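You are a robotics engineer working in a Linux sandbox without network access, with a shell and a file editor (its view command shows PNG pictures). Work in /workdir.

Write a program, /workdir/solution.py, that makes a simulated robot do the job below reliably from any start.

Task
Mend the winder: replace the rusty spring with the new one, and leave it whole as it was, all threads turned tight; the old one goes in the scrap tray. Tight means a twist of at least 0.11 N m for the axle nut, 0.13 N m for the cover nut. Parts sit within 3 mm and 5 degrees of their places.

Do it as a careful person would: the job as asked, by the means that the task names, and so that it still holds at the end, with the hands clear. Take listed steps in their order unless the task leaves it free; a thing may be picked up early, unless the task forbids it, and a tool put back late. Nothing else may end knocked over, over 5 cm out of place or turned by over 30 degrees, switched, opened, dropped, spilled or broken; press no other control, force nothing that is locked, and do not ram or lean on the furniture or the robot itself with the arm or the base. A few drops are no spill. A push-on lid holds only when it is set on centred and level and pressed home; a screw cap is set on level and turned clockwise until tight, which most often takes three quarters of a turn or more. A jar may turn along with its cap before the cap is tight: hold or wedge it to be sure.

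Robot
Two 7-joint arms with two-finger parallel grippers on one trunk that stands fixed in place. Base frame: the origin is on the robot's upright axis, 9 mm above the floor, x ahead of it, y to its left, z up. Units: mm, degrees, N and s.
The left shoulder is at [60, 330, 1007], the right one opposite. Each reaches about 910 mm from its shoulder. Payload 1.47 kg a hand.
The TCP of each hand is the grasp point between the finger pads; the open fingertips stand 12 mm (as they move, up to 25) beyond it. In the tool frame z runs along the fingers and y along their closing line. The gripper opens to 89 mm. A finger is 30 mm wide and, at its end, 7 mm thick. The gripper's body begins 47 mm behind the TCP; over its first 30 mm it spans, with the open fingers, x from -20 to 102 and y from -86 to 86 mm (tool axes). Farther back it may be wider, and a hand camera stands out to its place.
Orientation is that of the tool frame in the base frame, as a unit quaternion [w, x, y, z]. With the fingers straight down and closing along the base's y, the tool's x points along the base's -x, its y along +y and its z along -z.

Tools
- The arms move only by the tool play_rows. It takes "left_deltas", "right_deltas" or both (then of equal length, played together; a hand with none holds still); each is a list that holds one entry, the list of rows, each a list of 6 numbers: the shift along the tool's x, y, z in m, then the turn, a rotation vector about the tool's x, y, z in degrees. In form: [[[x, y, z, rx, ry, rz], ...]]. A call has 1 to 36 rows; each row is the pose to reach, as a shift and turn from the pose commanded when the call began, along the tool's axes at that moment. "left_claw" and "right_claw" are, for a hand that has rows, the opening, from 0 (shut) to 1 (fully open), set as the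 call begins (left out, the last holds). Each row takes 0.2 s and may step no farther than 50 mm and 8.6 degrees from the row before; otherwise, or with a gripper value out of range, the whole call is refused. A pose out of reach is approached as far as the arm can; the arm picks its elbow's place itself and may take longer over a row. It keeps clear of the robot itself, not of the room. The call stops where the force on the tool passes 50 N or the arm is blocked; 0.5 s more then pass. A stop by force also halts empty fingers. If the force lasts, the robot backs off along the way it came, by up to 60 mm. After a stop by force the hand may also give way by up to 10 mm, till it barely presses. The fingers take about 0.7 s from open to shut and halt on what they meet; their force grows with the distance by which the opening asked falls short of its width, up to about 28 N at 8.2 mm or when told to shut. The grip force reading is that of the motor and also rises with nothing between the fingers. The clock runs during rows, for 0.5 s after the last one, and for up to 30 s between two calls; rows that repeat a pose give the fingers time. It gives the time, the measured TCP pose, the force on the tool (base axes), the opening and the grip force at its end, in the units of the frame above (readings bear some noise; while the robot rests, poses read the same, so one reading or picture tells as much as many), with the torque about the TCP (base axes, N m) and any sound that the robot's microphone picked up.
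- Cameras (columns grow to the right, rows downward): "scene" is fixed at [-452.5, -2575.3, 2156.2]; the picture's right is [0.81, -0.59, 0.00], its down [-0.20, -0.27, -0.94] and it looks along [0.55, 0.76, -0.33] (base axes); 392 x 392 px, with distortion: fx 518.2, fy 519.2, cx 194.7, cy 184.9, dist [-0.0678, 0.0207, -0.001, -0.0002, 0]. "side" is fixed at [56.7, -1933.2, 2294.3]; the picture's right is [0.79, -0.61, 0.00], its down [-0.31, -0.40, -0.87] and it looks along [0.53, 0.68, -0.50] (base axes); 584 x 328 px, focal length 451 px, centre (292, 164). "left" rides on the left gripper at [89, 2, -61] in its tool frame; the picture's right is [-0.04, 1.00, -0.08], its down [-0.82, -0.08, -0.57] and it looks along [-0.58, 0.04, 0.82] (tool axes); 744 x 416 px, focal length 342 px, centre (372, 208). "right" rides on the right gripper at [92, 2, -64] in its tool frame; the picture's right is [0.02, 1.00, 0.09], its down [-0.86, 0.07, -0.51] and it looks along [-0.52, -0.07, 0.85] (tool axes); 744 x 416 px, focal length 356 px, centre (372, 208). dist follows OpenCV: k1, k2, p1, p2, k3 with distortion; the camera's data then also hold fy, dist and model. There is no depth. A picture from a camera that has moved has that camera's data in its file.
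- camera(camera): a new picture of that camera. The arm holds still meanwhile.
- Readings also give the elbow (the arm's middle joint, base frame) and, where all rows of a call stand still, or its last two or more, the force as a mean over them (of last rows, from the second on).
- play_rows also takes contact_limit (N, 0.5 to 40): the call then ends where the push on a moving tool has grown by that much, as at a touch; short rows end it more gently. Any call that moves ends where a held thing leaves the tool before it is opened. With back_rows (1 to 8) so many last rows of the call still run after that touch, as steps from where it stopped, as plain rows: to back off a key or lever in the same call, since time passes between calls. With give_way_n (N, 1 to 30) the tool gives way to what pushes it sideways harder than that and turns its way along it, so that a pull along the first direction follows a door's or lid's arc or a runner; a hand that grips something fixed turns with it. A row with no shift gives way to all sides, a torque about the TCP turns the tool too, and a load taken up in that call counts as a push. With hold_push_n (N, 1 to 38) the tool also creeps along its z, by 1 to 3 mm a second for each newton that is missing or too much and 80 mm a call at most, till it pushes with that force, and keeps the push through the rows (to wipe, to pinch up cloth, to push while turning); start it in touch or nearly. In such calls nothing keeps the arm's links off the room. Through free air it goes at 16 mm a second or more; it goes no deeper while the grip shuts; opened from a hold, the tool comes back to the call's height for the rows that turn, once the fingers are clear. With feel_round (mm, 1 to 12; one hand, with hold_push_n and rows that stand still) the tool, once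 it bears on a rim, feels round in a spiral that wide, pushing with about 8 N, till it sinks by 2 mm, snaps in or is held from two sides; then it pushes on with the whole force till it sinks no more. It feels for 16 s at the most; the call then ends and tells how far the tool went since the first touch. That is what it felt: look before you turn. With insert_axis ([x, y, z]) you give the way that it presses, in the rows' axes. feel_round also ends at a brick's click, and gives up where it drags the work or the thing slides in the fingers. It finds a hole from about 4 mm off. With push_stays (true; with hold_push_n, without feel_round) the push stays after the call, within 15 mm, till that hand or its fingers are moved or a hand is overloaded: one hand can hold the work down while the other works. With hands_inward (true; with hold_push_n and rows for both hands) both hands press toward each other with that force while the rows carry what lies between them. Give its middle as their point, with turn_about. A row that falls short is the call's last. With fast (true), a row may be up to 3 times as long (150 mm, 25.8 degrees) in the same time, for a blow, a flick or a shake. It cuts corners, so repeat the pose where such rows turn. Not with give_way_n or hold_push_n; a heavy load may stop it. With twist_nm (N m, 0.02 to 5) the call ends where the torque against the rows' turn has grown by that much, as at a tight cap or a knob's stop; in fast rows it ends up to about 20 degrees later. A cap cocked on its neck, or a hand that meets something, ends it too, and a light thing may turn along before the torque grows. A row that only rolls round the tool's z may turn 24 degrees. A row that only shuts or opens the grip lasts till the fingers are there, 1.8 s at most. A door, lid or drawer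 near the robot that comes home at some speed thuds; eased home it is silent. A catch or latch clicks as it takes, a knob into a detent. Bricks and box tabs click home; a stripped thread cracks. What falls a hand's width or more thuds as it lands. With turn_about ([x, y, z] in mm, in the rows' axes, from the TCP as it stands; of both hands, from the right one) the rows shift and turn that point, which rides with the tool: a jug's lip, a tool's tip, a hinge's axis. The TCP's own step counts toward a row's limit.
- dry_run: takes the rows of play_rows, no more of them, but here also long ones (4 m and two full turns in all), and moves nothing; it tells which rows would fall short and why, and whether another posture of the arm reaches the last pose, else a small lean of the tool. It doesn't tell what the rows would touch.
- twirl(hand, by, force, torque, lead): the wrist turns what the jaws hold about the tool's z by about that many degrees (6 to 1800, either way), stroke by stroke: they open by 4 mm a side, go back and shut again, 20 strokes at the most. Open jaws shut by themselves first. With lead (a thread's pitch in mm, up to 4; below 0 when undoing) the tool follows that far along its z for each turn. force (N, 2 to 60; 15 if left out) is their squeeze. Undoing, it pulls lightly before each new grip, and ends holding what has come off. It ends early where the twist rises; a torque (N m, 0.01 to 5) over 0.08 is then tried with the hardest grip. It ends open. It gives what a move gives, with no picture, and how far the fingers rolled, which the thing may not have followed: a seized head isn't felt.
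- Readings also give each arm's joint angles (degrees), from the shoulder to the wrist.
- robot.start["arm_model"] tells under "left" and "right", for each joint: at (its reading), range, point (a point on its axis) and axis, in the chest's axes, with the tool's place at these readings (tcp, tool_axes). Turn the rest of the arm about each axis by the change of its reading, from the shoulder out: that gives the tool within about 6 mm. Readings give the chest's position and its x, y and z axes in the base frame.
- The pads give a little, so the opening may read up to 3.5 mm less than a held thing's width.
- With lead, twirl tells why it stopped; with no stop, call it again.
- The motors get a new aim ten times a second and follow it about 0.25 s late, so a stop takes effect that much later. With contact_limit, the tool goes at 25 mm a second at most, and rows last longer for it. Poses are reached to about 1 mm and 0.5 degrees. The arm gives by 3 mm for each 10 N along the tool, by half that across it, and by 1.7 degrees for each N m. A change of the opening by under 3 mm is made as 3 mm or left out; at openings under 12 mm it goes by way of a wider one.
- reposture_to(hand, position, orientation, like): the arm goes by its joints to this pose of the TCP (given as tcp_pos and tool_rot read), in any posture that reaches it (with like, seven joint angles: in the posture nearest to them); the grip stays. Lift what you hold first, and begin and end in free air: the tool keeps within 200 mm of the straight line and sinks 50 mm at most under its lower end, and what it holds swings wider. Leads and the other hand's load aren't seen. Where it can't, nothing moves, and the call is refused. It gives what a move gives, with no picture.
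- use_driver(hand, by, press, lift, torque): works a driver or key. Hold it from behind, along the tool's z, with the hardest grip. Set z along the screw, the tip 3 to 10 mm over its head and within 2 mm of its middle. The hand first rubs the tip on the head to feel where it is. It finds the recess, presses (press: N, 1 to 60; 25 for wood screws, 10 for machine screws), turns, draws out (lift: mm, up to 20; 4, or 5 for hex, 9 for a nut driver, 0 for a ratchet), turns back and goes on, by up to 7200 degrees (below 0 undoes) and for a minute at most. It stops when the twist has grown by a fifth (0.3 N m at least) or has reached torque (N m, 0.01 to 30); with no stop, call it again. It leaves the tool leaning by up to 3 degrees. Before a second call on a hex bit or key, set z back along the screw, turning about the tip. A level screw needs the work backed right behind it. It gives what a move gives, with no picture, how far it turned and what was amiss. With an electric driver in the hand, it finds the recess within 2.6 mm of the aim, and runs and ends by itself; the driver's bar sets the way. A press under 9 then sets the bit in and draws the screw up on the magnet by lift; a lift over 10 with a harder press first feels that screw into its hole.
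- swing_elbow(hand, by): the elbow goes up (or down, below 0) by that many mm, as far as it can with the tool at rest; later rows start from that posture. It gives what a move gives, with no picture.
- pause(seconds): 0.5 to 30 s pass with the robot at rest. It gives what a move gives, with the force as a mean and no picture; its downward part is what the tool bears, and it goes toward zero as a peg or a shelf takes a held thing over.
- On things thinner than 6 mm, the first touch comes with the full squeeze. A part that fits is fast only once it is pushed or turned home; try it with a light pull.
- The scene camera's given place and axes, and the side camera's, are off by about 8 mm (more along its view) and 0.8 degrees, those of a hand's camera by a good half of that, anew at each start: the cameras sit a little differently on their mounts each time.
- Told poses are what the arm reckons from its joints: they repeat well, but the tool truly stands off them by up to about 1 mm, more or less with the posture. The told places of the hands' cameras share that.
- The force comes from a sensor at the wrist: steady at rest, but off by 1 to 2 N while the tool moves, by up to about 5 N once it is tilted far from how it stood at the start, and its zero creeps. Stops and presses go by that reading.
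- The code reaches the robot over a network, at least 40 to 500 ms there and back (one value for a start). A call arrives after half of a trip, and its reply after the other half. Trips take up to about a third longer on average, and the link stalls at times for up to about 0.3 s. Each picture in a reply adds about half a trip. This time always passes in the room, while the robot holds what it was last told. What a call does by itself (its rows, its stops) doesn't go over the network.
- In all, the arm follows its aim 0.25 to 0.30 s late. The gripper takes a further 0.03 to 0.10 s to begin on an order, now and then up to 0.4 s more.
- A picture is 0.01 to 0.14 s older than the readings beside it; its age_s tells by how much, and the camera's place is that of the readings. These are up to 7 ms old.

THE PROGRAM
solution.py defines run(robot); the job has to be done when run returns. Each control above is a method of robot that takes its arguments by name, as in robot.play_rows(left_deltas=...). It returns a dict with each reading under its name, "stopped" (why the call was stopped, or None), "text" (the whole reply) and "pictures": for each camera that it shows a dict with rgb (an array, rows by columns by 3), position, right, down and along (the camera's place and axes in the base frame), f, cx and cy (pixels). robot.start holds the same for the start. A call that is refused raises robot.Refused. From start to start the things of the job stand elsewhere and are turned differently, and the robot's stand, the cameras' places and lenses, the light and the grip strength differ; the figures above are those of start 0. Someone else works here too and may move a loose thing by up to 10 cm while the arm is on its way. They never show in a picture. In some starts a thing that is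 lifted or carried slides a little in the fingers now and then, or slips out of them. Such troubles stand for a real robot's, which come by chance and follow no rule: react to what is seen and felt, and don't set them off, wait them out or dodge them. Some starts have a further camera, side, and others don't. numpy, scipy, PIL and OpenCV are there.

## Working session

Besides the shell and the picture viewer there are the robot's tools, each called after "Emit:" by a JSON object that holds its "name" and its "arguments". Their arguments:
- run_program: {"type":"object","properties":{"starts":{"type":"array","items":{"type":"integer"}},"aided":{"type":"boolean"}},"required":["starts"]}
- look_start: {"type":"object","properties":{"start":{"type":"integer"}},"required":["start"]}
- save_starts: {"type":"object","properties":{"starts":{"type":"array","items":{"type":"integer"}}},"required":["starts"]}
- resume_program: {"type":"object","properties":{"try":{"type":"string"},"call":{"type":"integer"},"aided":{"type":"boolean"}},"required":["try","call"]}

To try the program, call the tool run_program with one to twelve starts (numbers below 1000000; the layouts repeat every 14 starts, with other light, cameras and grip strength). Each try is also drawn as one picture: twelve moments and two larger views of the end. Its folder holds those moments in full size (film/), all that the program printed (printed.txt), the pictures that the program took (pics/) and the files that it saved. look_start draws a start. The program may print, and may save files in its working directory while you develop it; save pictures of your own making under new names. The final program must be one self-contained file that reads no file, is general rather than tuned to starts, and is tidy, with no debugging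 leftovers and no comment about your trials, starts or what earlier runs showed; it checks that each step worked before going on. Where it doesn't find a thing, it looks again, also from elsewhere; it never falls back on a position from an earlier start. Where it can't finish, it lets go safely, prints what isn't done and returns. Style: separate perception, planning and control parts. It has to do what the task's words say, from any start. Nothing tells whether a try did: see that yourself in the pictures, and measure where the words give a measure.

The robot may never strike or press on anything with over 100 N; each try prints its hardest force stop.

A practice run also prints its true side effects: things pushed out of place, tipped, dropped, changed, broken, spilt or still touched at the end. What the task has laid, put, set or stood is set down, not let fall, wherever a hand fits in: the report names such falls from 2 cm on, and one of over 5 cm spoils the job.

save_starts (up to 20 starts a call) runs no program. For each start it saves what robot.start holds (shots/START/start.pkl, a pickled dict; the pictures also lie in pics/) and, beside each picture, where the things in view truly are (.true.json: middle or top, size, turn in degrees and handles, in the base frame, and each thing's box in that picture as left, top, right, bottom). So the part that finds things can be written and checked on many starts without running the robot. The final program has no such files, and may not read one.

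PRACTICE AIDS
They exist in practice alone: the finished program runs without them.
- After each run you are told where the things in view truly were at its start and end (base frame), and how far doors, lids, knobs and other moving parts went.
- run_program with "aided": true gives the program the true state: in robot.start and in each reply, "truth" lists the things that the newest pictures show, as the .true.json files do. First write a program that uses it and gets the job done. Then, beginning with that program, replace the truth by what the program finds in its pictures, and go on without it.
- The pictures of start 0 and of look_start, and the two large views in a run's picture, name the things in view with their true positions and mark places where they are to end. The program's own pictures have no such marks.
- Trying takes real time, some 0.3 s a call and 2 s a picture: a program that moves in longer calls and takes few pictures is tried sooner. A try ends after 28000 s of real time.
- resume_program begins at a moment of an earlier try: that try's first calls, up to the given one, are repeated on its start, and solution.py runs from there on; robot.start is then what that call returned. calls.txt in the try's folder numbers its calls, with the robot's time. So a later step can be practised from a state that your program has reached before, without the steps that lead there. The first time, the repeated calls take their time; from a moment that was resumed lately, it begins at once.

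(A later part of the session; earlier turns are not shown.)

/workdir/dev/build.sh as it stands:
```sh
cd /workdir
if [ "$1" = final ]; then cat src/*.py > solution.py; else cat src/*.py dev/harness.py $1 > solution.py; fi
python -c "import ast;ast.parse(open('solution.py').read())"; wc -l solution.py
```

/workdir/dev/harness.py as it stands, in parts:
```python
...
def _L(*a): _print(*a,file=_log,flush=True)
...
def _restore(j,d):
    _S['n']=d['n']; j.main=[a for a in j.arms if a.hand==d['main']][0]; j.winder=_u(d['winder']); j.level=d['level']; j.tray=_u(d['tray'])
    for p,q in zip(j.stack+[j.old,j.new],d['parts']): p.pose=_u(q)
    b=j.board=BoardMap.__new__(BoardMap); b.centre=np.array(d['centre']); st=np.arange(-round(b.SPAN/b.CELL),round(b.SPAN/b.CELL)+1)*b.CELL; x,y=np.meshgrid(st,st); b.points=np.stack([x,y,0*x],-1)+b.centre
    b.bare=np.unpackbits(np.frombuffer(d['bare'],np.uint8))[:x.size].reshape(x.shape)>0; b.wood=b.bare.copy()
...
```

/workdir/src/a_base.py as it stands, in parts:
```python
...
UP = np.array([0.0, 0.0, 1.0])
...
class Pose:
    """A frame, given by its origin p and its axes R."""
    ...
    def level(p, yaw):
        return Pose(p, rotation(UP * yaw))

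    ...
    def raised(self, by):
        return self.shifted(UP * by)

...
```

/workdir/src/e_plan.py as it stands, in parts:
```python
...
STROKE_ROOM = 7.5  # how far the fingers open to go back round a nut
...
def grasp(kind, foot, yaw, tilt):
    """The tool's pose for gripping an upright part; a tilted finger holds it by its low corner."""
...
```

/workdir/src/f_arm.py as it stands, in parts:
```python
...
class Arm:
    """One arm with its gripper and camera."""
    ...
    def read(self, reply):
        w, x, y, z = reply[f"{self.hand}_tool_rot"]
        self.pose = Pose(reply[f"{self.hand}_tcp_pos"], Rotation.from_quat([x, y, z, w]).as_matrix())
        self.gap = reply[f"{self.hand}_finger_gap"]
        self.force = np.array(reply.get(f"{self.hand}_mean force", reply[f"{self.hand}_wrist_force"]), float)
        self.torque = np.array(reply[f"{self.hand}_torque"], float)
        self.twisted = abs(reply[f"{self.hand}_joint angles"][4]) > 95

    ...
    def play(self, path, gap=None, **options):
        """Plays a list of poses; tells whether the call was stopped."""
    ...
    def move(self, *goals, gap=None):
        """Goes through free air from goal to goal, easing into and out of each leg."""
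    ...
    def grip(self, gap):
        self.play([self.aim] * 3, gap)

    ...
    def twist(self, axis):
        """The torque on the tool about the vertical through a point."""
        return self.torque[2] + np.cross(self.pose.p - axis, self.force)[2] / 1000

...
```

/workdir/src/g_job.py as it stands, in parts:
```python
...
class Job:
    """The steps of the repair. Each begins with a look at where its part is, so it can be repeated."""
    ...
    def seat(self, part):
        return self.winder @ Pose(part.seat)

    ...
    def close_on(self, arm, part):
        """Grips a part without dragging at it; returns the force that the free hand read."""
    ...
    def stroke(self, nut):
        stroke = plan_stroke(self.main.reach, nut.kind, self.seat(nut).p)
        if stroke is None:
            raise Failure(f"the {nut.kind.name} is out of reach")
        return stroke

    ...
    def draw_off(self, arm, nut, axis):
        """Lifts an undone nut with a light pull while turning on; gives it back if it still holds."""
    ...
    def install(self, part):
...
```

```bash
cd /workdir && for r in 014_start9 022_start9; do echo == $r; grep -E "draw_off|swing<unscrew" runs/$r/log.txt | grep -E " l3[0-9]\." | tail -n +19 | sed 's/J \[.*\]//; s/<unscrew<remove//; s/<close_on<draw_off//; s/<draw_off<unscrew/*/' | cut -c1-150; done; for r in 013_start0; do echo == $r; grep -E "draw_off|swing<unscrew" runs/$r/log.txt | grep -E " l2[0-9]\." | tail -n 20 | sed 's/J \[.*\]//; s/<unscrew<remove//; s/<close_on<draw_off//; s/<draw_off<unscrew/*/' | cut -c1-150; done
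```

```text
== 014_start9
76 t166 L swing [792.5  71.2 816.4] y-75.3 l34.9 g27.1 F [ 0.4 -0.3 -0.8] Tz-0.07   
77 t169 L swing [789.6  62.4 817.4] y35.2 l34.9 g19.9 F [0.3 1.  0.9] Tz0.03   
78 t171 L swing [793.3  70.8 816.7] y-74.9 l34.9 g26.8 F [ 0.3 -0.7 -0.7] Tz-0.04   
79 t173 L swing [790.2  62.4 817.1] y35.5 l35.0 g18.8 F [-0.4  0.9  0.3] Tz0.05   
80 t175 L swing [793.   71.2 817.2] y-75.0 l34.9 g26.8 F [ 0.3 -1.  -0.2] Tz-0.04   
81 t178 L swing [790.1  62.3 817.2] y35.5 l34.8 g18.8 F [-0.3  2.   0.9] Tz0.05   
82 t180 L swing [793.1  71.3 816.7] y-74.6 l34.9 g26.8 F [ 0.3 -0.5  0.1] Tz-0.05   
83 t182 L swing [790.2  62.6 817.4] y35.7 l35.0 g18.4 F [0.  1.7 2.3] Tz0.03   
84 t185 L swing [793.1  71.5 817.5] y-75.0 l34.8 g26.8 F [ 0.9 -0.7 -0.4] Tz-0.08   
85 t187 L swing [789.8  62.4 817.1] y35.5 l35.2 g19.6 F [-0.3  1.4  1. ] Tz0.04   
86 t190 L swing [792.9  70.6 816.9] y-75.1 l34.9 g26.8 F [ 0.4 -0.9 -0.3] Tz-0.05   
87 t192 L swing [789.9  62.  817.1] y35.2 l35.0 g19.9 F [-1.2  1.7  2.4] Tz0.03   
88 t194 L swing [792.5  70.2 815.8] y-74.6 l35.0 g26.8 F [ 0.4 -1.1 -0.7] Tz-0.04   
89 t196 L swing [789.7  62.  817.1] y35.1 l35.2 g19.6 F [-0.8  1.4  1.9] Tz0.03   
90 t199 L swing [792.9  71.  815.9] y-75.0 l35.1 g26.4 F [-0.1 -0.4 -0.4] Tz-0.02   
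91 t201 L swing [789.4  62.  816.7] y35.4 l34.9 g19.9 F [-0.3  1.1  0.6] Tz0.06   
92 t203 L swing [793.5  71.1 817.2] y-75.0 l34.9 g26.8 F [ 1.2 -1.1  0. ] Tz-0.13   
93 t206 L swing [790.3  62.4 817.2] y35.6 l35.2 g19.2 F [1.  1.3 1.7] Tz0.05   
94 t208 L swing [792.9  70.7 816.5] y-75.0 l35.1 g27.1 F [ 0.6 -0.4 -0.3] Tz-0.06   
95 t210 L swing [790.   62.2 817.1] y35.6 l34.9 g18.8 F [1.  1.1 0.8] Tz0.06   
96 t213 L swing [793.   70.2 816.7] y-74.9 l35.1 g26.8 F [ 0.8 -0.6  0.1] Tz-0.07   
97 t214 L move* [793.1  70.7 820.7] y-74.8 l35.1 g26.8 F [ 0.3 -0.7 -0.2] Tz-0.05   
98 t215 L grip [793.1  70.7 820.5] y-74.8 l35.1 g26.8 F [ 0.4 -0.7 -0.2] Tz-0.06   
99 t217 L grip [793.1  70.7 820.6] y-74.8 l35.1 g19.2 F [ 0.5 -0.7 -0.1] Tz-0.09   
100 t218 L swing* [791.1  70.  821. ] y-54.7 l35.1 g18.8 F [ 1.  -0.9  0. ] Tz-0.07   
101 t220 L swing* [790.6  69.7 821.3] y-44.6 l35.1 g18.8 F [ 1.2 -0.6 -2.7] Tz-0.05   
102 t220 L move* [790.9  69.2 821. ] y-44.9 l35.0 g18.8 F [0.1 0.7 0. ] Tz-0.03   
103 t222 L swing* [792.9  70.6 816.9] y-75.1 l34.9 g26.8 F [ 0.3 -0.5  0.1] Tz-0.06   
104 t224 L swing [789.9  62.1 816.8] y35.1 l35.1 g19.9 F [3.3 0.4 0. ] Tz0.02   
105 t227 L swing [793.4  70.2 816.9] y-74.8 l35.2 g26.8 F [ 0.7 -0.8 -0.6] Tz-0.06   
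106 t228 L move* [793.8  70.9 820.5] y-74.7 l35.0 g26.8 F [ 0.4 -0.4 -0.3] Tz-0.05   
107 t229 L grip [793.7  70.7 820.3] y-74.7 l34.9 g26.8 F [ 0.5 -0.5 -0.5] Tz-0.08   
108 t231 L grip [793.6  70.6 820.3] y-74.7 l34.9 g19.9 F [ 0.5 -0.7 -0.4] Tz-0.06   
109 t232 L swing* [791.2  70.1 820.8] y-55.0 l35.2 g19.9 F [ 2.6 -1.4 -0.2] Tz-0.02   
110 t234 L swing* [790.5  69.5 821.8] y-45.0 l35.2 g19.9 F [ 0.   0.7 -2.3] Tz-0.04   
111 t235 L move* [790.5  69.5 821.9] y-45.1 l35.1 g19.9 F [-0.3  0.6 -0.9] Tz-0.03   
112 t238 L swing* [792.8  70.7 816.4] y-74.5 l35.2 g26.8 F [ 0.5 -0.6 -0.5] Tz-0.06   
113 t240 L swing [789.6  62.1 817.2] y35.8 l35.2 g19.6 F [ 1.3  0.5 -0.1] Tz0.01   
114 t242 L swing [792.5  70.2 816.8] y-74.4 l34.9 g26.4 F [ 0.  -1.  -0.4] Tz-0.01   
115 t243 L move* [792.6  70.8 821.2] y-74.3 l35.0 g26.4 F [ 0.5 -0.6 -0.2] Tz-0.05   
116 t245 L grip [792.6  70.9 820.9] y-74.3 l35.0 g26.4 F [ 0.6 -0.5 -0.3] Tz-0.05   
117 t246 L grip [792.9  71.3 821. ] y-74.7 l34.9 g19.6 F [ 0.7 -0.1 -0.3] Tz-0.09   
118 t248 L swing* [792.3  69.5 821.6] y-55.3 l35.2 g19.2 F [ 5.8 -1.6 -0.4] Tz-0.47   
119 t249 L swing* [791.4  67.7 823.7] y-45.3 l35.6 g19.9 F [ 6.7 -3.  -1. ] Tz-0.33   
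120 t250 L swing* [791.7  66.8 825.6] y-35.3 l35.8 g19.9 F [ 6.6 -3.6 -1.2] Tz-0.25   
121 t251 L swing* [790.   67.2 826.6] y-24.9 l35.4 g19.2 F [ 4.4 -1.4 -1.7] Tz-0.06   
122 t252 L swing [789.3  67.2 827. ] y-19.9 l35.3 g18.8 F [ 3.8 -0.8 -1.4] Tz-0.06   
== 022_start9
268 t471 L swing [793.1  70.3 815.6] y-75.0 l34.9 g26.8 F [ 0.4 -0.7 -0.1] Tz-0.03   
269 t474 L swing [790.5  62.8 816.4] y35.6 l35.0 g19.9 F [0.8 2.3 0.4] Tz0.03   
270 t476 L swing [792.8  70.  816.1] y-75.0 l34.9 g26.8 F [ 0.7 -0.9 -0.4] Tz-0.06   
271 t478 L swing [790.1  62.6 817.2] y35.4 l35.0 g19.9 F [0.3 2.1 1.7] Tz0.06   
272 t480 L swing [792.7  69.7 816.6] y-74.8 l35.1 g26.8 F [ 0.5 -0.5  0. ] Tz-0.06   
273 t483 L swing [790.3  62.8 816.4] y35.6 l35.2 g19.9 F [2.  2.1 0. ] Tz0.07   
274 t485 L swing [792.   69.6 815.1] y-74.8 l35.1 g26.8 F [ 0.  -0.8 -0.4] Tz0.00   
275 t487 L swing [790.7  62.9 816.6] y35.5 l34.9 g19.9 F [1.9 1.1 0.4] Tz0.03   
276 t490 L swing [792.4  70.1 815.2] y-74.7 l35.1 g26.8 F [ 0.5 -0.3 -0.2] Tz-0.05   
277 t492 L swing [790.4  63.  816.4] y35.5 l35.1 g19.9 F [2.3 1.5 0.2] Tz0.02   
278 t494 L swing [792.6  69.5 816. ] y-74.8 l35.1 g26.8 F [ 0.7 -0.8 -0.3] Tz-0.06   
279 t497 L swing [790.2  62.6 816.2] y35.5 l35.1 g19.9 F [1.4 1.7 0.2] Tz0.05   
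280 t499 L swing [792.2  69.6 815.1] y-75.2 l34.9 g26.8 F [ 0.8 -0.7 -0.2] Tz-0.08   
281 t502 L swing [790.3  62.4 816.2] y35.5 l35.1 g19.9 F [1.2 2.2 0.3] Tz0.03   
282 t504 L swing [792.9  69.6 815.1] y-75.0 l34.8 g26.8 F [ 0.4 -0.7 -0.5] Tz-0.03   
283 t506 L swing [790.3  62.9 816.4] y35.8 l34.9 g19.9 F [1.6 1.5 0.4] Tz0.06   
284 t509 L swing [792.5  69.5 815.2] y-75.1 l35.1 g26.8 F [ 0.5 -0.4 -0.6] Tz-0.04   
285 t511 L swing [790.2  62.6 816.1] y35.7 l35.0 g19.9 F [1.3 2.  0.1] Tz0.00   
286 t513 L swing [793.2  70.4 814.9] y-75.3 l34.8 g26.8 F [ 0.8 -0.2 -0.7] Tz-0.08   
287 t516 L swing [790.3  62.5 816. ] y35.5 l35.1 g19.6 F [2.5 1.5 0.1] Tz0.02   
288 t518 L swing [792.4  69.1 816.3] y-75.1 l35.0 g26.4 F [-0.1 -1.   0.2] Tz-0.01   
289 t519 L move* [792.5  69.6 819.9] y-75.1 l35.0 g26.4 F [ 0.4 -0.4 -0.4] Tz-0.05   
290 t520 L grip [792.6  69.5 819.9] y-75.2 l35.1 g26.4 F [ 0.3 -0.4 -0.4] Tz-0.05   
291 t522 L grip [792.6  69.5 820. ] y-75.2 l35.1 g19.6 F [ 0.3 -0.4 -0.3] Tz-0.03   
292 t524 L swing* [791.4  69.1 820.1] y-54.8 l34.9 g19.6 F [ 1.3 -0.8 -0.3] Tz-0.02   
293 t525 L swing* [790.7  68.5 820.3] y-44.8 l35.2 g19.6 F [ 1.3 -0.5 -1.8] Tz-0.02   
294 t526 L swing* [789.7  67.9 821.8] y-35.4 l35.1 g19.6 F [ 2.8  0.1 -2.9] Tz-0.02   
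295 t527 L move* [789.9  67.8 821.4] y-35.2 l35.0 g19.6 F [ 2.   1.  -0.2] Tz0.00   
296 t529 L swing* [793.1  68.9 816.6] y-74.9 l35.1 g26.8 F [ 0.6 -0.6 -0.4] Tz-0.06   
297 t531 L swing [790.2  62.1 817.2] y35.6 l34.9 g19.9 F [2.1 1.9 2. ] Tz0.03   
298 t534 L swing [792.4  69.  815.6] y-74.5 l35.2 g26.8 F [ 0.4 -0.7 -0.9] Tz-0.05   
299 t535 L move* [792.5  69.4 820.6] y-74.4 l35.2 g26.8 F [ 0.6 -0.6 -0.3] Tz-0.06   
300 t536 L grip [792.5  69.5 820.4] y-74.4 l35.2 g26.8 F [ 0.5 -0.6 -0.4] Tz-0.06   
301 t538 L grip [792.6  69.8 820.4] y-74.8 l35.1 g19.9 F [ 0.6 -0.1 -0.4] Tz-0.05   
302 t539 L swing* [791.1  69.  820.6] y-54.6 l35.2 g19.9 F [ 3.6 -0.5 -0.4] Tz-0.05   
303 t540 L swing* [790.6  68.5 820.7] y-44.9 l35.3 g19.9 F [ 1.9 -0.9 -2.9] Tz0.02   
304 t541 L move* [790.7  68.4 820.5] y-45.0 l35.2 g19.9 F [ 2.3  1.  -0.1] Tz-0.05   
305 t543 L swing* [792.4  69.4 815.8] y-74.7 l35.1 g26.8 F [ 0.9 -0.8 -0.9] Tz-0.09   
306 t546 L swing [790.6  62.5 816.7] y35.7 l34.8 g18.4 F [1.4 1.6 0.5] Tz0.03   
307 t548 L swing [792.   69.4 815.8] y-74.6 l35.0 g26.8 F [ 0.4 -1.1 -0.5] Tz-0.04   
308 t549 L move* [792.7  69.5 821.1] y-74.3 l35.0 g26.8 F [ 0.3 -0.5 -0.4] Tz-0.04   
309 t550 L grip [792.6  69.3 820.6] y-74.3 l35.0 g26.8 F [ 0.4 -0.5 -0.3] Tz-0.05   
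310 t552 L grip [792.6  69.3 820.6] y-74.5 l35.0 g19.2 F [ 0.5 -0.5 -0.3] Tz-0.06   
311 t554 L swing* [791.3  68.8 820.9] y-54.5 l35.2 g18.8 F [ 3.7 -1.3 -0.2] Tz-0.04   
312 t555 L swing* [790.9  68.7 821. ] y-44.7 l34.9 g18.8 F [ 2.4 -0.5 -1. ] Tz-0.05   
313 t556 L swing* [789.9  67.2 823. ] y-34.7 l34.9 g18.8 F [ 1.8  1.1 -1.7] Tz-0.01   
314 t557 L swing* [789.   66.5 824. ] y-25.1 l35.0 g18.8 F [ 1.5  1.1 -4. ] Tz0.00   
315 t558 L move* [789.8  66.6 822.5] y-24.5 l35.1 g18.8 F [ 0.6  1.8 -0.2] Tz-0.01   
316 t560 L swing* [792.8  69.7 816.5] y-74.7 l34.9 g26.8 F [ 0.7 -0.4 -0.2] Tz-0.08   
317 t562 L swing [790.8  62.  817.2] y35.1 l35.1 g18.8 F [1.1 2.1 2. ] Tz0.04   
318 t565 L swing [792.3  69.1 816.5] y-74.7 l35.1 g26.8 F [ 0.5 -1.  -0.6] Tz-0.05   
319 t566 L move* [792.5  69.5 819.9] y-74.6 l35.1 g26.8 F [ 0.7 -0.3 -0.3] Tz-0.08   
320 t567 L grip [792.5  69.6 819.7] y-74.6 l35.1 g26.8 F [ 0.7 -0.3 -0.3] Tz-0.08   
321 t569 L grip [792.4  69.7 820.5] y-74.7 l35.1 g19.9 F [ 1.  -0.1 -0.3] Tz-0.07   
322 t570 L swing* [792.   67.6 821. ] y-54.8 l35.4 g19.2 F [ 3.7 -1.3 -0.1] Tz-0.07   
323 t571 L swing* [790.9  68.2 821.3] y-45.4 l35.3 g18.4 F [ 3.5 -0.3 -1.5] Tz-0.35   
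324 t572 L swing* [790.7  66.9 823.2] y-35.3 l35.4 g19.6 F [ 4.4 -0.6 -1.8] Tz-0.36   
325 t574 L swing* [790.4  65.9 826.9] y-25.4 l35.7 g19.9 F [ 4.6 -1.2 -1.7] Tz-0.25   
326 t575 L swing [790.8  65.3 827.9] y-20.2 l35.5 g19.9 F [ 5.4 -1.7 -0.8] Tz-0.20   
== 013_start0
109 t231 L grip [773.9  67.5 810. ] y-75.1 l25.0 g27.3 F [-0.4  0.   0.4] Tz0.02   
110 t232 L grip [775.2  67.7 810.3] y-75.1 l25.1 g20.1 F [ 2.4 -0.2  0.5] Tz0.01   
111 t234 L relieve [775.2  67.7 810.3] y-75.1 l25.1 g20.1 F [ 2.9 -0.2  0.6] Tz0.02   
112 t235 L relieve [775.5  67.7 809.9] y-75.0 l25.1 g20.1 F [0.9 0.  1.8] Tz0.02   
113 t236 L relieve [775.5  67.7 809.9] y-75.0 l25.1 g20.1 F [ 0.9 -0.1  1.5] Tz0.03   
114 t238 L relieve [775.5  67.7 809.9] y-75.0 l25.1 g20.1 F [0.4 0.1 0.9] Tz0.03   
115 t239 L swing* [774.1  67.6 810. ] y-55.3 l25.4 g19.2 F [-0.4 -0.5  0.8] Tz-0.05   
116 t240 L swing* [774.   68.1 810.2] y-45.7 l25.5 g18.9 F [ 1.   0.1 -2.5] Tz-0.34   
117 t241 L move* [773.8  67.4 810.2] y-45.1 l25.5 g18.9 F [-0.4  0.5  1.7] Tz0.01   
118 t243 L swing* [775.9  68.2 804.4] y-75.4 l25.0 g26.7 F [-0.2  0.   0.8] Tz0.01   
119 t245 L swing [772.9  62.5 807. ] y35.3 l25.4 g20.1 F [ 3.9 -3.4  0.4] Tz-0.04   
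120 t248 L swing [775.5  67.1 806. ] y-75.2 l25.1 g26.7 F [0.  0.3 0.5] Tz0.00   
121 t249 L move* [775.3  67.6 810.1] y-75.2 l25.1 g26.7 F [-0.2  0.2  0.5] Tz0.01   
122 t250 L grip [775.3  67.5 810. ] y-75.2 l25.1 g26.7 F [-0.3  0.3  0.5] Tz0.01   
123 t252 L grip [775.3  67.5 810. ] y-75.2 l25.1 g18.9 F [-0.3  0.3  0.4] Tz0.00   
124 t253 L swing* [774.4  67.1 810.3] y-55.5 l25.1 g18.9 F [ 0.3 -0.6  0.4] Tz0.00   
125 t254 L swing* [774.2  67.2 812.4] y-45.3 l25.3 g18.9 F [ 1.4 -1.7  0.2] Tz0.00   
126 t256 L swing* [773.5  67.4 814.2] y-35.1 l25.2 g18.9 F [-0.2  0.2  0.9] Tz-0.01   
127 t257 L swing* [773.   67.2 817. ] y-25.2 l25.2 g18.9 F [-0.3  0.2  0.4] Tz0.00   
128 t258 L swing [772.9  66.7 816.6] y-20.4 l25.2 g18.9 F [-0.3  0.1  0.5] Tz0.00   
```

```bash
cd /workdir && cat dev/rs.py; sed -n 90,130p dev/harness.py; ls dev; head -3 runs/014_start9/calls.txt | cut -c1-200; sed -n 94,98p runs/014_start9/calls.txt | cut -c1-200; grep -n -E "^##|= winder" runs/014_start9/log.txt | head; sed -n 60,80p runs/014_start9/log.txt | cut -c1-200
```

```text
# usage: rs.py run_start k [count] -> builds solution.py that resumes at step k
import sys,pickle,os,zlib,base64
r=sys.argv[1].replace('_','_start'); d=pickle.load(open(f'/workdir/runs/{r}/state{int(sys.argv[2]):02d}.pkl','rb')); d['count']=int(sys.argv[3]) if len(sys.argv)>3 else 99
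extra=open(sys.argv[4]).read() if len(sys.argv)>4 else ''
open('/tmp/rs.py','w').write('import zlib,base64\n_RESUME=_pk.loads(zlib.decompress(base64.b64decode(%r)))\n'%base64.b64encode(zlib.compress(pickle.dumps(d)))+extra)
os.system('sh /workdir/dev/build.sh /tmp/rs.py'); print('try',r,'call',d['n'])
def _att(s,name,*a):
    _S['k']=_S.get('k',-1)+1
    if _RESUME:
        if _S['k']<_RESUME['k']: return
        if _S['k']>=_RESUME['k']+_RESUME['count']: return
        if _S['k']==_RESUME['k']: _restore(s,_RESUME)
    _pk.dump(_state(s),open('state%02d.pkl'%_S['k'],'wb'))
    _S['job']=s; _S['step']=name; _L('##',_S['k'],name,'call',_S['n'],'t',_S['t'],'cpu %.0f'%_time.process_time()); return _att0(s,name,*a)
Job.attempt=_att
_run=run
def run(robot):
    try: _run(_Robot(robot))
    except Exception: _L(_tb.format_exc()); _print(_tb.format_exc()[-150:])
build.sh
core0.py
dl.sh
draw.py
e1.py
e2.py
e3.py
e4.py
e5.py
e6.py
ed.py
fl.sh
harness.py
held.py
kin.py
learn_finger.py
lg.py
lib.py
lint.py
loop.py
loop.sh
off.py
parks.py
rs.py
show.py
slip.py
slip.sh
solution_v1.py
sv.py
t_kin.py
t_kin2.py
tg.py
truths.py
1 3.6 s reposture_to
2 7.3 s reposture_to
3 10.3 s play_rows
94 207.8 s play_rows
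95 210.2 s play_rows
96 212.8 s play_rows
97 213.9 s play_rows
98 215.2 s play_rows
3:## 0 find the winder call 0 t 0 cpu 0
26:## 1 take off the cover nut call 17 t 29.2 cpu 1
33:   = winder winder housing [743.1 145.1 746.6] y-83.2 l0.0 true [742.3 144.8 746. ] y-83 tilt 0 ERR [0.8 0.3 0.6]
64:## 2 take off the cover nut call 51 t 113.3 cpu 1
70:   = winder winder housing [744.  142.8 747. ] y-83.0 l0.0 true [742.3 144.8 746. ] y-83 tilt 0 ERR [ 1.7 -2.1  1. ]
143:## 3 take off the cover call 126 t 262.3 cpu 2
149:   = winder winder housing [744.1 145.5 747. ] y-83.1 l0.0 true [742.3 144.8 746. ] y-83 tilt 0 ERR [1.8 0.6 1. ]
160:## 4 take off the axle nut call 139 t 285.3 cpu 2
166:   = winder winder housing [743.6 144.6 746.4] y-83.2 l0.0 true [742.3 144.8 746. ] y-83 tilt 0 ERR [ 1.2 -0.2  0.4]
208:## 5 take off the reel call 180 t 383.6 cpu 3
48 t106 L move<go<lay_down [602.3 252.7 836.3] y-0.2 l0.3 g19.6 F [ 0.  -0.3  0.2] Tz0.00 J [8, 24, 0, 108, 0, 48, 8]  
49 t110 L slide<lay_down<park [603.1 252.5 773.4] y-0.2 l0.3 g19.6 F [ 0.2 -0.3  0.5] Tz0.00 J [8, 30, 0, 110, 0, 40, 8] STOP  18 : the force on the tool changed by as much as was asked; the comma 
50 t112 L grip<release<lay_down [603.1 252.5 773.4] y-0.2 l0.3 g28.3 F [ 0.2 -0.1  0.3] Tz0.00 J [8, 30, 0, 110, 0, 40, 8]  
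51 t113 L move<release<lay_down [602.9 252.6 839.8] y-0.2 l0.2 g28.3 F [ 0.4 -0.1  0. ] Tz-0.01 J [8, 24, 1, 108, 0, 49, 8]  
## 2 take off the cover nut call 51 t 113.3 cpu 1
52 t116 L move<go<view_of [756.9  71.1 909.5] y-19.8 l20.2 g88.3 F [ 0.7 -0.1  0.3] Tz-0.04 J [17, 44, 6, 69, -6, 46, 4]  
53 PIC v010 view_of<find<remove ('housing', [745.0, 123.0, 771.0], -83.0, 0)
   = spot8 z786 cover nut [794.2  66.1 785.6] y0.0 l0.0 true [793.  67. 785.] y52 tilt 0 ERR [ 1.2 -0.9  0.6]
54 t118 L move<go<straddle [788.1  69.1 846.5] y-19.6 l35.0 g28.3 F [ 0.2 -0.7  0.5] Tz-0.02 J [16, 49, 4, 80, -8, 16, 5]  
55 PIC v011 straddle<unscrew<remove ('housing', [745.0, 123.0, 771.0], -83.0, 0)
   = winder winder housing [744.  142.8 747. ] y-83.0 l0.0 true [742.3 144.8 746. ] y-83 tilt 0 ERR [ 1.7 -2.1  1. ]
56 t120 L move<straddle<unscrew [788.5  66.8 839.6] y-19.7 l35.0 g28.3 F [ 0.6 -0.6  0.2] Tz-0.02 J [17, 50, 4, 80, -8, 16, 6]  
57 t122 L slide<straddle<unscrew [788.5  67.4 817.3] y-19.6 l35.0 g28.3 F [ 0.3 -0.7 -0.1] Tz-0.01 J [17, 52, 3, 80, -8, 14, 6]  
58 t123 L swing<unscrew<remove [793.4  71.5 817.4] y-74.6 l34.9 g28.3 F [ 0.8 -0.3 -0.3] Tz-0.09 J [-6, 73, 44, 48, -11, 51, -64]  
59 t126 L swing<unscrew<remove [790.1  63.2 817.2] y35.4 l35.1 g19.6 F [-1.9  2.3  0.9] Tz0.02 J [42, 70, -34, 49, 0, 50, 69]  
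60 t128 L swing<unscrew<remove [792.5  70.8 815.9] y-75.0 l34.9 g26.4 F [ 1.  -0.4 -0.5] Tz-0.10 J [-5, 72, 42, 49, -9, 50, -65]  
61 t130 L swing<unscrew<remove [789.7  62.7 817.3] y35.4 l35.1 g19.9 F [0.6 1.5 0.8] Tz0.05 J [42, 70, -34, 48, 0, 51, 69]  
62 t133 L swing<unscrew<remove [793.   70.3 817.1] y-74.7 l35.1 g26.8 F [ 0.8 -0.5  0. ] Tz-0.08 J [-5, 72, 42, 49, -9, 50, -65]  
63 t135 L swing<unscrew<remove [790.   62.8 817.8] y35.2 l35.1 g19.2 F [1.  1.3 0.4] Tz0.06 J [43, 71, -37, 48, 3, 51, 67]  
64 t138 L swing<unscrew<remove [792.8  70.1 816.6] y-74.9 l34.6 g27.1 F [ 0.8 -0.3 -0.5] Tz-0.08 J [-4, 72, 39, 48, -6, 51, -66]  
65 t140 L swing<unscrew<remove [789.5  62.4 817.4] y35.3 l35.0 g18.8 F [0.7 1.8 1.3] Tz-0.01 J [43, 71, -38, 48, 4, 51, 67]  
```

```bash
cd /workdir && cat > /tmp/exp.py <<'E'
def _mend(j):
    _S['job']=j; _restore(j,_RESUME); a=j.main; nut=j.nuts[1]
    a.read(j.robot.start); stroke=j.stroke(nut)
    j.winder=Pose.level((744,142.8,747),-83.0); axis=j.seat(nut).p; nut.pose=j.seat(nut)
    a.aim=grasp(nut.kind,axis,stroke.low,stroke.tilt); _L('aim',a.aim.p,a.aim.yaw,'pose',a.pose.p,a.pose.yaw)
    sw=Arm.swing
    def look():
        v=a.look(); cv2.imwrite('p%02d.png'%_S['pic'],_S['picture']['rgb'][...,::-1])
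        _L('      ',[(t['centre'],t['yaw'],t['tilt']) for t in _S['truth'] if t['name']=='cover nut' and t['centre'][0]>760])
    def swing(s,*x,**k):
        r=sw(s,*x,**k); look(); return r
    Arm.swing=swing; look()
    lead=nut.kind.thread.pitch*stroke.angle/360
    for k in range(6):
        if j.draw_off(a,nut,axis): break
        a.swing(axis, stroke.angle, lead, gap=0); a.swing(axis, -stroke.angle, -lead, gap=nut.kind.width + STROKE_ROOM)
    for k in range(3): a.swing(axis,0,3)
    return []
Job.mend=_mend
E
python dev/rs.py 014_9 2 1 /tmp/exp.py
```

```text
1957 solution.py
try 014_start9 call 51
```

Emit:
{"name": "resume_program", "arguments": {"try": "014_start9", "call": 96, "aided": true}}

```text
start 9: the program ran to its end; ended at 276 s after 60 calls; force stops 0; side effects: winder nut1 is still touched; picture: runs/024_start9/film.png
truly, at the start (base frame, mm): new spring middle [624.0, 75.0, 752.0], turned -121.0 degrees; winder cover middle [745.0, 123.0, 784.0], turned -83.0 degrees; cover nut middle [697.0, 180.0, 792.0], turned 61.0 degrees; cover nut middle [793.0, 66.0, 791.0], turned 52.0 degrees; winder scrap top [744.0, -140.0, 750.0], turned 168.0 degrees; winder work board middle [705.0, 118.0, 743.0], turned -83.0 degrees; winder housing middle [745.0, 123.0, 771.0], turned -83.0 degrees
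truly, at the end (base frame, mm): new spring middle [625.0, 75.0, 752.0], turned -121.0 degrees; winder cover middle [745.0, 123.0, 784.0], turned -83.0 degrees; cover nut middle [792.0, 65.0, 811.0], turned 45.0 degrees; winder scrap top [745.0, -140.0, 750.0], turned 168.0 degrees; winder housing middle [746.0, 122.0, 771.0], turned -83.0 degrees; winder work board middle [706.0, 118.0, 743.0], turned -83.0 degrees; scrap tray middle [745.0, -140.0, 758.0], turned 168.0 degrees; shutter winder leaflet middle [1028.0, 114.0, 864.0], turned -78.0 degrees
[t276 c111] The winder is mended and the rusty spring is in the scrap tray.
```

```bash
cd /workdir && sed 's/J \[[^]]*\]//; s/<_mend//; s/<close_on<draw_off//; s/<swing//; s/PIC v[0-9]* look[a-z<_]*//' runs/024_start9/log.txt | cut -c1-140 | awk '/housing/{printf " %s", substr($0,index($0,"[")); next} /^   *\[/{gsub(/  +/," "); printf "%s",$0; next} {printf "\n%s",$0}' | sed 's/\.0\b//g; s/  */ /g'
```

```text
aim [793.2 70.8 816.9] -74.75852761959695 pose [792.8 70.3 816.8] -74.94704030307031 [746, 122, 771], -84, 0) [([793, 65, 795], 77, 0)]
53 t214 L move<draw_off [792.9 70.9 820.8] y-74.8 l35.1 g26.8 F [ 0.6 -0.7 -0.1] Tz-0.05 
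54 t216 L grip [793. 70.9 820.7] y-74.8 l35.1 g26.8 F [ 0.5 -0.5 -0.4] Tz-0.05 
55 t217 L grip [793.1 70.9 820.8] y-74.8 l35.1 g19.2 F [ 0.6 -0.5 -0.3] Tz-0.08 
56 t219 L swing<draw_off [791.3 70.1 821. ] y-54.6 l35.1 g18.8 F [ 0.7 -1.1 -0.2] Tz-0.04 [746, 123, 771], -83, 0) [([793, 66, 795], 98, 0)]
58 t220 L swing<draw_off [790.6 69.6 821.1] y-44.8 l35.1 g18.8 F [ 1.1 -0.7 -2.1] Tz-0.05 [746, 123, 771], -83, 0) [([793, 66, 795], 109, 0)]
60 t222 L move<draw_off [790.7 69.2 821.1] y-44.9 l35 g18.8 F [ 0.6 0.9 -0.3] Tz-0.06 
61 t223 L swing<draw_off [793.8 70.2 817. ] y-75 l35.1 g26.8 F [ 0.4 -0.9 -0.1] Tz-0.04 [746, 122, 771], -83, 0) [([794, 65, 795], 109, 0)]
63 t226 L swing [790.4 62.6 816.7] y35.4 l35.2 g19.9 F [0.5 1.4 0.2] Tz0.05 [746, 123, 771], -84, 0) [([793, 65, 796], -140, 0)]
65 t228 L swing [792.9 70.5 817. ] y-74.8 l34.8 g26.8 F [ 0.7 -0.9 -0.2] Tz-0.07 [746, 123, 771], -84, 0) [([793, 66, 795], -160, 0)]
67 t230 L move<draw_off [793.1 70.5 820.9] y-74.6 l35 g26.8 F [ 0.5 -0.7 -0.6] Tz-0.05 
68 t231 L grip [793.1 70.5 820.7] y-74.6 l35 g26.8 F [ 0.4 -0.7 -0.4] Tz-0.06 
69 t233 L grip [793.1 70.5 820.8] y-74.6 l35 g19.9 F [ 0.6 -0.8 -0.5] Tz-0.06 
70 t234 L swing<draw_off [791.4 69.9 820.8] y-54.8 l35.2 g19.9 F [ 0.9 -0.7 -0.3] Tz-0.04 [746, 122, 771], -83, 0) [([793, 66, 796], -140, 0)]
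72 t236 L swing<draw_off [790.7 69.3 821.3] y-45 l35.2 g19.9 F [ 1.5 -0.6 -3. ] Tz-0.04 [746, 123, 771], -83, 0) [([793, 66, 796], -131, 0)]
74 t237 L move<draw_off [791.1 69.1 821. ] y-44.6 l35.1 g19.9 F [ 0.4 -0.6 -0.3] Tz-0.05 
75 t239 L swing<draw_off [792.7 70. 816.5] y-74.8 l35 g26.8 F [ 0.3 -0.8 -0.3] Tz-0.05 [746, 122, 771], -83, 0) [([794, 66, 796], -130, 0)]
77 t241 L swing [789.9 62. 817.4] y34.9 l35.4 g19.6 F [0.6 0.5 1.7] Tz0.04 [746, 122, 771], -84, 0) [([793, 65, 796], -21, 0)]
79 t244 L swing [793.1 70. 816.8] y-75.1 l35.3 g26.4 F [ 0.7 -0.3 -0.4] Tz-0.08 [746, 123, 771], -84, 0) [([793, 65, 796], -60, 0)]
81 t246 L move<draw_off [793.5 70.3 821. ] y-74.9 l35.2 g26.4 F [ 0.8 -0.5 -0.6] Tz-0.08 
82 t247 L grip [793.6 70.3 820.7] y-74.9 l35.2 g26.4 F [ 0.7 -0.5 -0.6] Tz-0.08 
83 t248 L grip [793.5 70.3 820.8] y-74.9 l35.2 g19.2 F [ 0.6 -0.6 -0.5] Tz-0.08 
84 t250 L swing<draw_off [792.2 69.8 820.8] y-55.2 l35.2 g19.9 F [ 3.2 -1.1 -0.3] Tz-0.23 [746, 122, 771], -83, 0) [([794, 66, 796], -56, 0)]
86 t251 L swing<draw_off [790.7 69.8 821.3] y-45 l35.2 g19.6 F [ 1.6 0.1 -2.5] Tz-0.09 [746, 122, 771], -83, 0) [([794, 66, 796], -56, 0)]
88 t253 L move<draw_off [790.8 68.9 821. ] y-45 l35.3 g19.6 F [ 1. -0.7 0.5] Tz-0.05 
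89 t254 L swing<draw_off [792.8 70.1 816.2] y-74.8 l35.2 g26.4 F [ 0.8 -0.7 -0.3] Tz-0.07 [746, 122, 771], -83, 0) [([794, 65, 796], -58, 0)]
91 t257 L swing [790. 61.9 817.1] y35.4 l35.2 g18.8 F [0.8 0. 0.9] Tz0.10 [746, 122, 771], -83, 0) [([793, 65, 796], 54, 0)]
93 t260 L swing [793.2 70.6 816.3] y-74.9 l34.9 g26.8 F [ 0.2 -0.8 -0.6] Tz-0.01 [746, 123, 771], -83, 0) [([793, 65, 796], 23, 0)]
95 t261 L move<draw_off [793. 70.6 820.4] y-74.6 l35 g26.8 F [ 0.6 -0.5 -0.5] Tz-0.06 
96 t262 L grip [793.1 70.6 820.5] y-74.8 l35 g26.8 F [ 0.6 -0.6 -0.4] Tz-0.04 
97 t264 L grip [793. 70.6 820.5] y-74.8 l35 g19.6 F [ 0.5 -0.7 -0.3] Tz-0.08 
98 t265 L swing<draw_off [791.5 69.5 821.1] y-55 l35.2 g19.6 F [ 2. -1.2 -0.3] Tz-0.14 [745, 122, 771], -83, 0) [([794, 66, 796], 25, 0)]
100 t268 L swing<draw_off [791.2 68.4 821.8] y-45 l34.8 g18.8 F [ 0.7 -0.3 -1.4] Tz-0.07 [745, 122, 772], -83, 1) [([793, 65, 797], 24, 1)]
102 t269 L swing<draw_off [790. 67.6 825.1] y-34.5 l35.2 g18.4 F [ 1. -0.8 -0.3] Tz-0.02 [746, 122, 771], -83, 0) [([792, 65, 800], 35, 1)]
104 t271 L swing<draw_off [789.1 66. 828.3] y-24.5 l35.1 g18.4 F [ 1.1 -1.6 -0.4] Tz0.02 [746, 122, 771], -83, 0) [([792, 65, 803], 45, 1)]
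106 t272 L swing [789. 67. 830.9] y-24.6 l35.1 g18.4 F [ 0.6 -0.8 -0.4] Tz-0.02 [746, 122, 771], -83, 0) [([792, 65, 806], 45, 1)]
108 t274 L swing [789. 67.2 834. ] y-24.6 l35.1 g18.4 F [ 0.5 -1. -0.3] Tz0.01 [746, 122, 771], -83, 0) [([792, 65, 809], 45, 1)]
110 t276 L swing [789.2 67. 836.5] y-24.6 l35.1 g18.4 F [ 0.4 -1.1 -0.2] Tz0.03 [746, 122, 771], -83, 0) [([792, 65, 811], 45, 1)]
!! The winder is mended and the rusty spring is in the scrap tray.
```

```bash
cd /workdir && grep -H -E "swing<unscrew" runs/0{12,13,14,21,22,23}*/log.txt | grep -E "Tz-0\.(1[5-9]|[2-9])" | sed 's/J \[[^]]*\]//; s/runs.//; s/.log.txt//' | cut -c1-150; echo; grep -B14 -A4 -E "swing<draw_off.*Tz-0\.2" runs/021_start6/log.txt | sed 's/J \[[^]]*\]//' | cut -c1-150
```

```text
021_start6:100 t196 L swing<unscrew<remove [691.1 179.  803.4] y149.7 l0.2 g19.5 F [-2.   0.5  0.4] Tz-0.17   
021_start6:102 t204 L swing<unscrew<remove [691.1 179.1 803.4] y150.0 l0.2 g19.5 F [-0.8 -0.4 -0.3] Tz-0.19   
021_start6:108 t226 L swing<unscrew<remove [691.7 178.6 803.5] y149.6 l0.3 g19.5 F [ 0.8 -0.4 -0.2] Tz-0.18   
021_start6:110 t234 L swing<unscrew<remove [691.2 178.9 803.2] y149.9 l0.2 g19.5 F [-0.1  0.2 -0.3] Tz-0.19   
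022_start9:326 t575 L swing<unscrew<remove [790.8  65.3 827.9] y-20.2 l35.5 g19.9 F [ 5.4 -1.7 -0.8] Tz-0.20   
023_start7:589 t986 L swing<unscrew<remove [706.   87.3 810.9] y149.6 l0.4 g23.3 F [ 0.   0.4 -0.3] Tz-0.22   
023_start7:591 t993 L swing<unscrew<remove [705.9  87.4 810.9] y149.7 l0.0 g23.3 F [-0.2  1.   0.1] Tz-0.36   
023_start7:593 t1000 L swing<unscrew<remove [706.2  87.5 811.4] y149.7 l0.3 g23.3 F [ 0.9  0.3 -0.2] Tz-0.29   
023_start7:595 t1007 L swing<unscrew<remove [705.9  87.3 811.3] y149.3 l0.1 g23.3 F [0.1 0.9 0. ] Tz-0.35   
023_start7:597 t1014 L swing<unscrew<remove [705.6  87.4 811.2] y149.6 l0.3 g23.3 F [-1.   0.7  0.1] Tz-0.23   
023_start7:599 t1021 L swing<unscrew<remove [706.   87.5 811.5] y149.7 l0.2 g23.3 F [ 0.5  0.3 -0.4] Tz-0.27   
023_start7:601 t1028 L swing<unscrew<remove [706.2  87.5 811.3] y149.7 l0.1 g23.3 F [0.1 1.3 0.1] Tz-0.27   
023_start7:603 t1035 L swing<unscrew<remove [705.9  87.1 811.2] y149.5 l0.1 g23.3 F [ 0.4  0.1 -0.3] Tz-0.37   
023_start9:280 t582 L swing<unscrew<remove [791.9  64.2 819.9] y33.8 l35.8 g19.6 F [-0.1  1.4  0.4] Tz-0.24   
023_start9:289 t594 L swing<unscrew<remove [792.8  65.6 831.1] y-20.3 l35.6 g18.4 F [ 5.7 -1.9 -1.1] Tz-0.17   

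101 t200 L swing<unscrew<remove [690.9 178.1 803.3] y-150.5 l0.2 g26.4 F [-0.1 -0.1 -0.1] Tz-0.01   
102 t204 L swing<unscrew<remove [691.1 179.1 803.4] y150.0 l0.2 g19.5 F [-0.8 -0.4 -0.3] Tz-0.19   
103 t208 L swing<unscrew<remove [691.1 177.2 803.4] y-150.3 l0.2 g26.4 F [-0.2 -0.4 -0.1] Tz-0.02   
104 t211 L swing<unscrew<remove [691.6 178.8 803.3] y149.7 l0.3 g19.5 F [ 1.4 -0.6 -0.2] Tz-0.14   
105 t215 L swing<unscrew<remove [691.6 178.6 803.1] y-150.1 l0.3 g26.4 F [0.  0.2 0.1] Tz-0.01   
106 t218 L swing<unscrew<remove [691.3 178.9 803.6] y149.6 l0.2 g19.5 F [ 0.3 -0.5 -0.2] Tz-0.12   
107 t222 L swing<unscrew<remove [691.2 177.6 803.6] y-150.3 l0.3 g26.4 F [ 0.   0.2 -0.1] Tz-0.03   
108 t226 L swing<unscrew<remove [691.7 178.6 803.5] y149.6 l0.3 g19.5 F [ 0.8 -0.4 -0.2] Tz-0.18   
109 t230 L swing<unscrew<remove [691.  179.1 803.2] y-150.0 l0.2 g26.4 F [ 0.2  0.4 -0.3] Tz-0.01   
110 t234 L swing<unscrew<remove [691.2 178.9 803.2] y149.9 l0.2 g19.5 F [-0.1  0.2 -0.3] Tz-0.19   
111 t237 L swing<unscrew<remove [691.6 178.2 803.7] y-150.3 l0.3 g26.4 F [ 0.   0.4 -0.1] Tz-0.01   
112 t239 L move<draw_off<unscrew [691.3 178.8 806.9] y-150.0 l0.2 g26.4 F [ 0.2  0.3 -0.3] Tz-0.02   
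113 t240 L grip<close_on<draw_off [691.3 178.7 806.9] y-150.0 l0.2 g26.4 F [ 0.1  0.2 -0.3] Tz-0.02   
114 t242 L grip<close_on<draw_off [691.5 178.5 806.9] y-150.1 l0.3 g18.9 F [ 0.6 -0.3 -0.3] Tz-0.02   
115 t244 L swing<draw_off<unscrew [691.2 177.7 806.3] y-130.5 l0.1 g19.5 F [-0.6 -2.1 -0.3] Tz-0.28   
116 t245 L swing<draw_off<unscrew [691.8 178.7 809.4] y-120.1 l0.3 g19.5 F [ 0.2 -0.6 -0.5] Tz-0.02   
117 t246 L swing<draw_off<unscrew [691.7 178.8 811.5] y-110.1 l0.3 g19.5 F [0.2 0.  0. ] Tz-0.02   
118 t248 L swing<draw_off<unscrew [691.5 178.9 814.3] y-100.2 l0.3 g19.5 F [ 0.1  0.1 -0.3] Tz-0.02   
119 t250 L swing<unscrew<remove [691.4 178.6 814.1] y0.3 l0.1 g19.5 F [-0.2  0.3 -0.3] Tz-0.02   
```

```bash
cd /workdir && cat > /tmp/exp.py <<'E'
def _mend(j):
    _S['job']=j; _restore(j,_RESUME); a=j.main; nut=j.nuts[0]
    a.read(j.robot.start); a.aim=a.pose
    a.move(a.aim.raised(40))
    def screw(nut,free):
        axis=j.seat(nut).p; kind=nut.kind
        a.grip(35); a.move(grasp(kind,axis+UP*4.3,0,0)); a.grip(None); t0=a.twist(axis); f0=j.close_on(a,nut)
        def turn(x,rise=None):
            y=a.aim.yaw
            s=a.swing(axis,x,x*.8/360 if rise is None else rise,pace=5,twist_nm=0.1)
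            _L('>> turn',x,'done %.0f'%(a.aim.yaw-y),'STOPPED' if s else '','T %.2f'%(a.twist(axis)-t0),'F',a.force-f0); return s
        def regrip(yaw):
            a.grip(35); a.move(grasp(kind,axis+UP*4.3,yaw,0)); j.close_on(a,nut); _L('>> regrip')
        turn(40); turn(40)
        for x in (20,45,90,140,200):
            regrip(x/2); turn(-x)
            if not turn(x+45): break
        regrip(0); turn(40)
        for x in (3,6,12,25,50):
            regrip(0); turn(-x)
            if turn(x+50): break
        regrip(0)
        for k in range(10):
            a.play([a.aim.raised(.35)]*3); _L('>> pull',a.pose.p,a.force-f0)
        turn(30)
        raise SystemError('end')
    j.screw=screw
    j.install(nut)
    return []
Job.mend=_mend
E
python dev/rs.py 014_9 2 1 /tmp/exp.py
```

```text
1968 solution.py
try 014_start9 call 51
```

Emit:
{"name": "resume_program", "arguments": {"try": "014_start9", "call": 96, "aided": true}}

```text
start 9: the program ran to its end; ended at 338 s after 72 calls; force stops 0; side effects: winder nut0 is still touched; picture: runs/025_start9/film.png
truly, at the start (base frame, mm): new spring middle [624.0, 75.0, 752.0], turned -121.0 degrees; winder cover middle [745.0, 123.0, 784.0], turned -83.0 degrees; cover nut middle [697.0, 180.0, 792.0], turned 61.0 degrees; cover nut middle [793.0, 66.0, 791.0], turned 52.0 degrees; winder scrap top [744.0, -140.0, 750.0], turned 168.0 degrees; winder work board middle [705.0, 118.0, 743.0], turned -83.0 degrees; winder housing middle [745.0, 123.0, 771.0], turned -83.0 degrees
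truly, at the end (base frame, mm): new spring middle [625.0, 75.0, 752.0], turned -121.0 degrees; winder cover middle [745.0, 124.0, 784.0], turned -83.0 degrees; cover nut middle [697.0, 179.0, 800.0], turned 26.0 degrees; winder scrap top [745.0, -140.0, 750.0], turned 168.0 degrees; winder housing middle [746.0, 123.0, 771.0], turned -83.0 degrees; winder work board middle [706.0, 118.0, 743.0], turned -83.0 degrees; scrap tray middle [745.0, -140.0, 758.0], turned 168.0 degrees; shutter winder leaflet middle [1028.0, 114.0, 864.0], turned -78.0 degrees
ad.turns - 0.5)
    ~~~~~~~~~~^^^^^^^^^^^^^^^^^^^^^^^^^^^^^^^
  File "solution.py", line 1964, in screw
    raise SystemError('end')
SystemError: end
```

```bash
cd /workdir && grep -E ">>|Error|!!" runs/025_start9/log.txt
```

```text
>> turn 40 done 3 STOPPED T 0.02 F [0.  0.3 0. ]
>> turn 40 done 3 STOPPED T 0.01 F [ 0.1  0.  -0.2]
>> regrip
>> turn -20 done -20  T 0.01 F [0.1 0.2 0. ]
>> turn 65 done 65  T 0.01 F [ 0.  -0.4 -0.1]
>> regrip
>> turn 40 done 40  T -0.00 F [-0.1 -0.2 -0.2]
>> regrip
>> turn -3 done -3  T 0.01 F [-0.5 -0.4  0.1]
>> turn 53 done 53  T -0.00 F [-0.4 -0.9 -0.1]
>> regrip
>> turn -6 done -6  T 0.01 F [0.2 0.  0. ]
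>> turn 56 done 56  T -0.00 F [-0.3  0.1 -0.1]
>> regrip
>> turn -12 done -12  T -0.02 F [ 0.1 -0.4 -0.1]
>> turn 62 done 62  T -0.00 F [ 0.1 -0.3  0. ]
>> regrip
>> turn -25 done -25  T 0.01 F [0.2 0.  0.4]
>> turn 75 done 12 STOPPED T 0.01 F [-0.3 -0.2  0. ]
>> regrip
>> pull [698.2 179.8 817.2] [-0.2 -0.1  0. ]
>> pull [698.8 179.7 821. ] [ 0.5 -0.2 -0.2]
>> pull [698.2 179.9 819.1] [ 0.1  0.3 -0.2]
>> pull [698.2 179.9 819.1] [ 0.1  0.3 -0.2]
>> pull [698.2 179.9 819.1] [ 0.1  0.3 -0.2]
>> pull [698.1 179.7 820.6] [ 0.1  0.3 -0.2]
>> pull [698.1 179.7 820.5] [ 0.1  0.3 -0.2]
>> pull [698.1 179.7 820.5] [ 0.1  0.3 -0.2]
>> pull [698.  179.6 821.1] [-0.   0.1 -0.4]
>> pull [698.  179.7 821.1] [-0.1  0.1 -0.4]
>> turn 30 done 30  T 0.01 F [ 0.  -0.1 -0.2]
    raise SystemError('end')
SystemError: end
```

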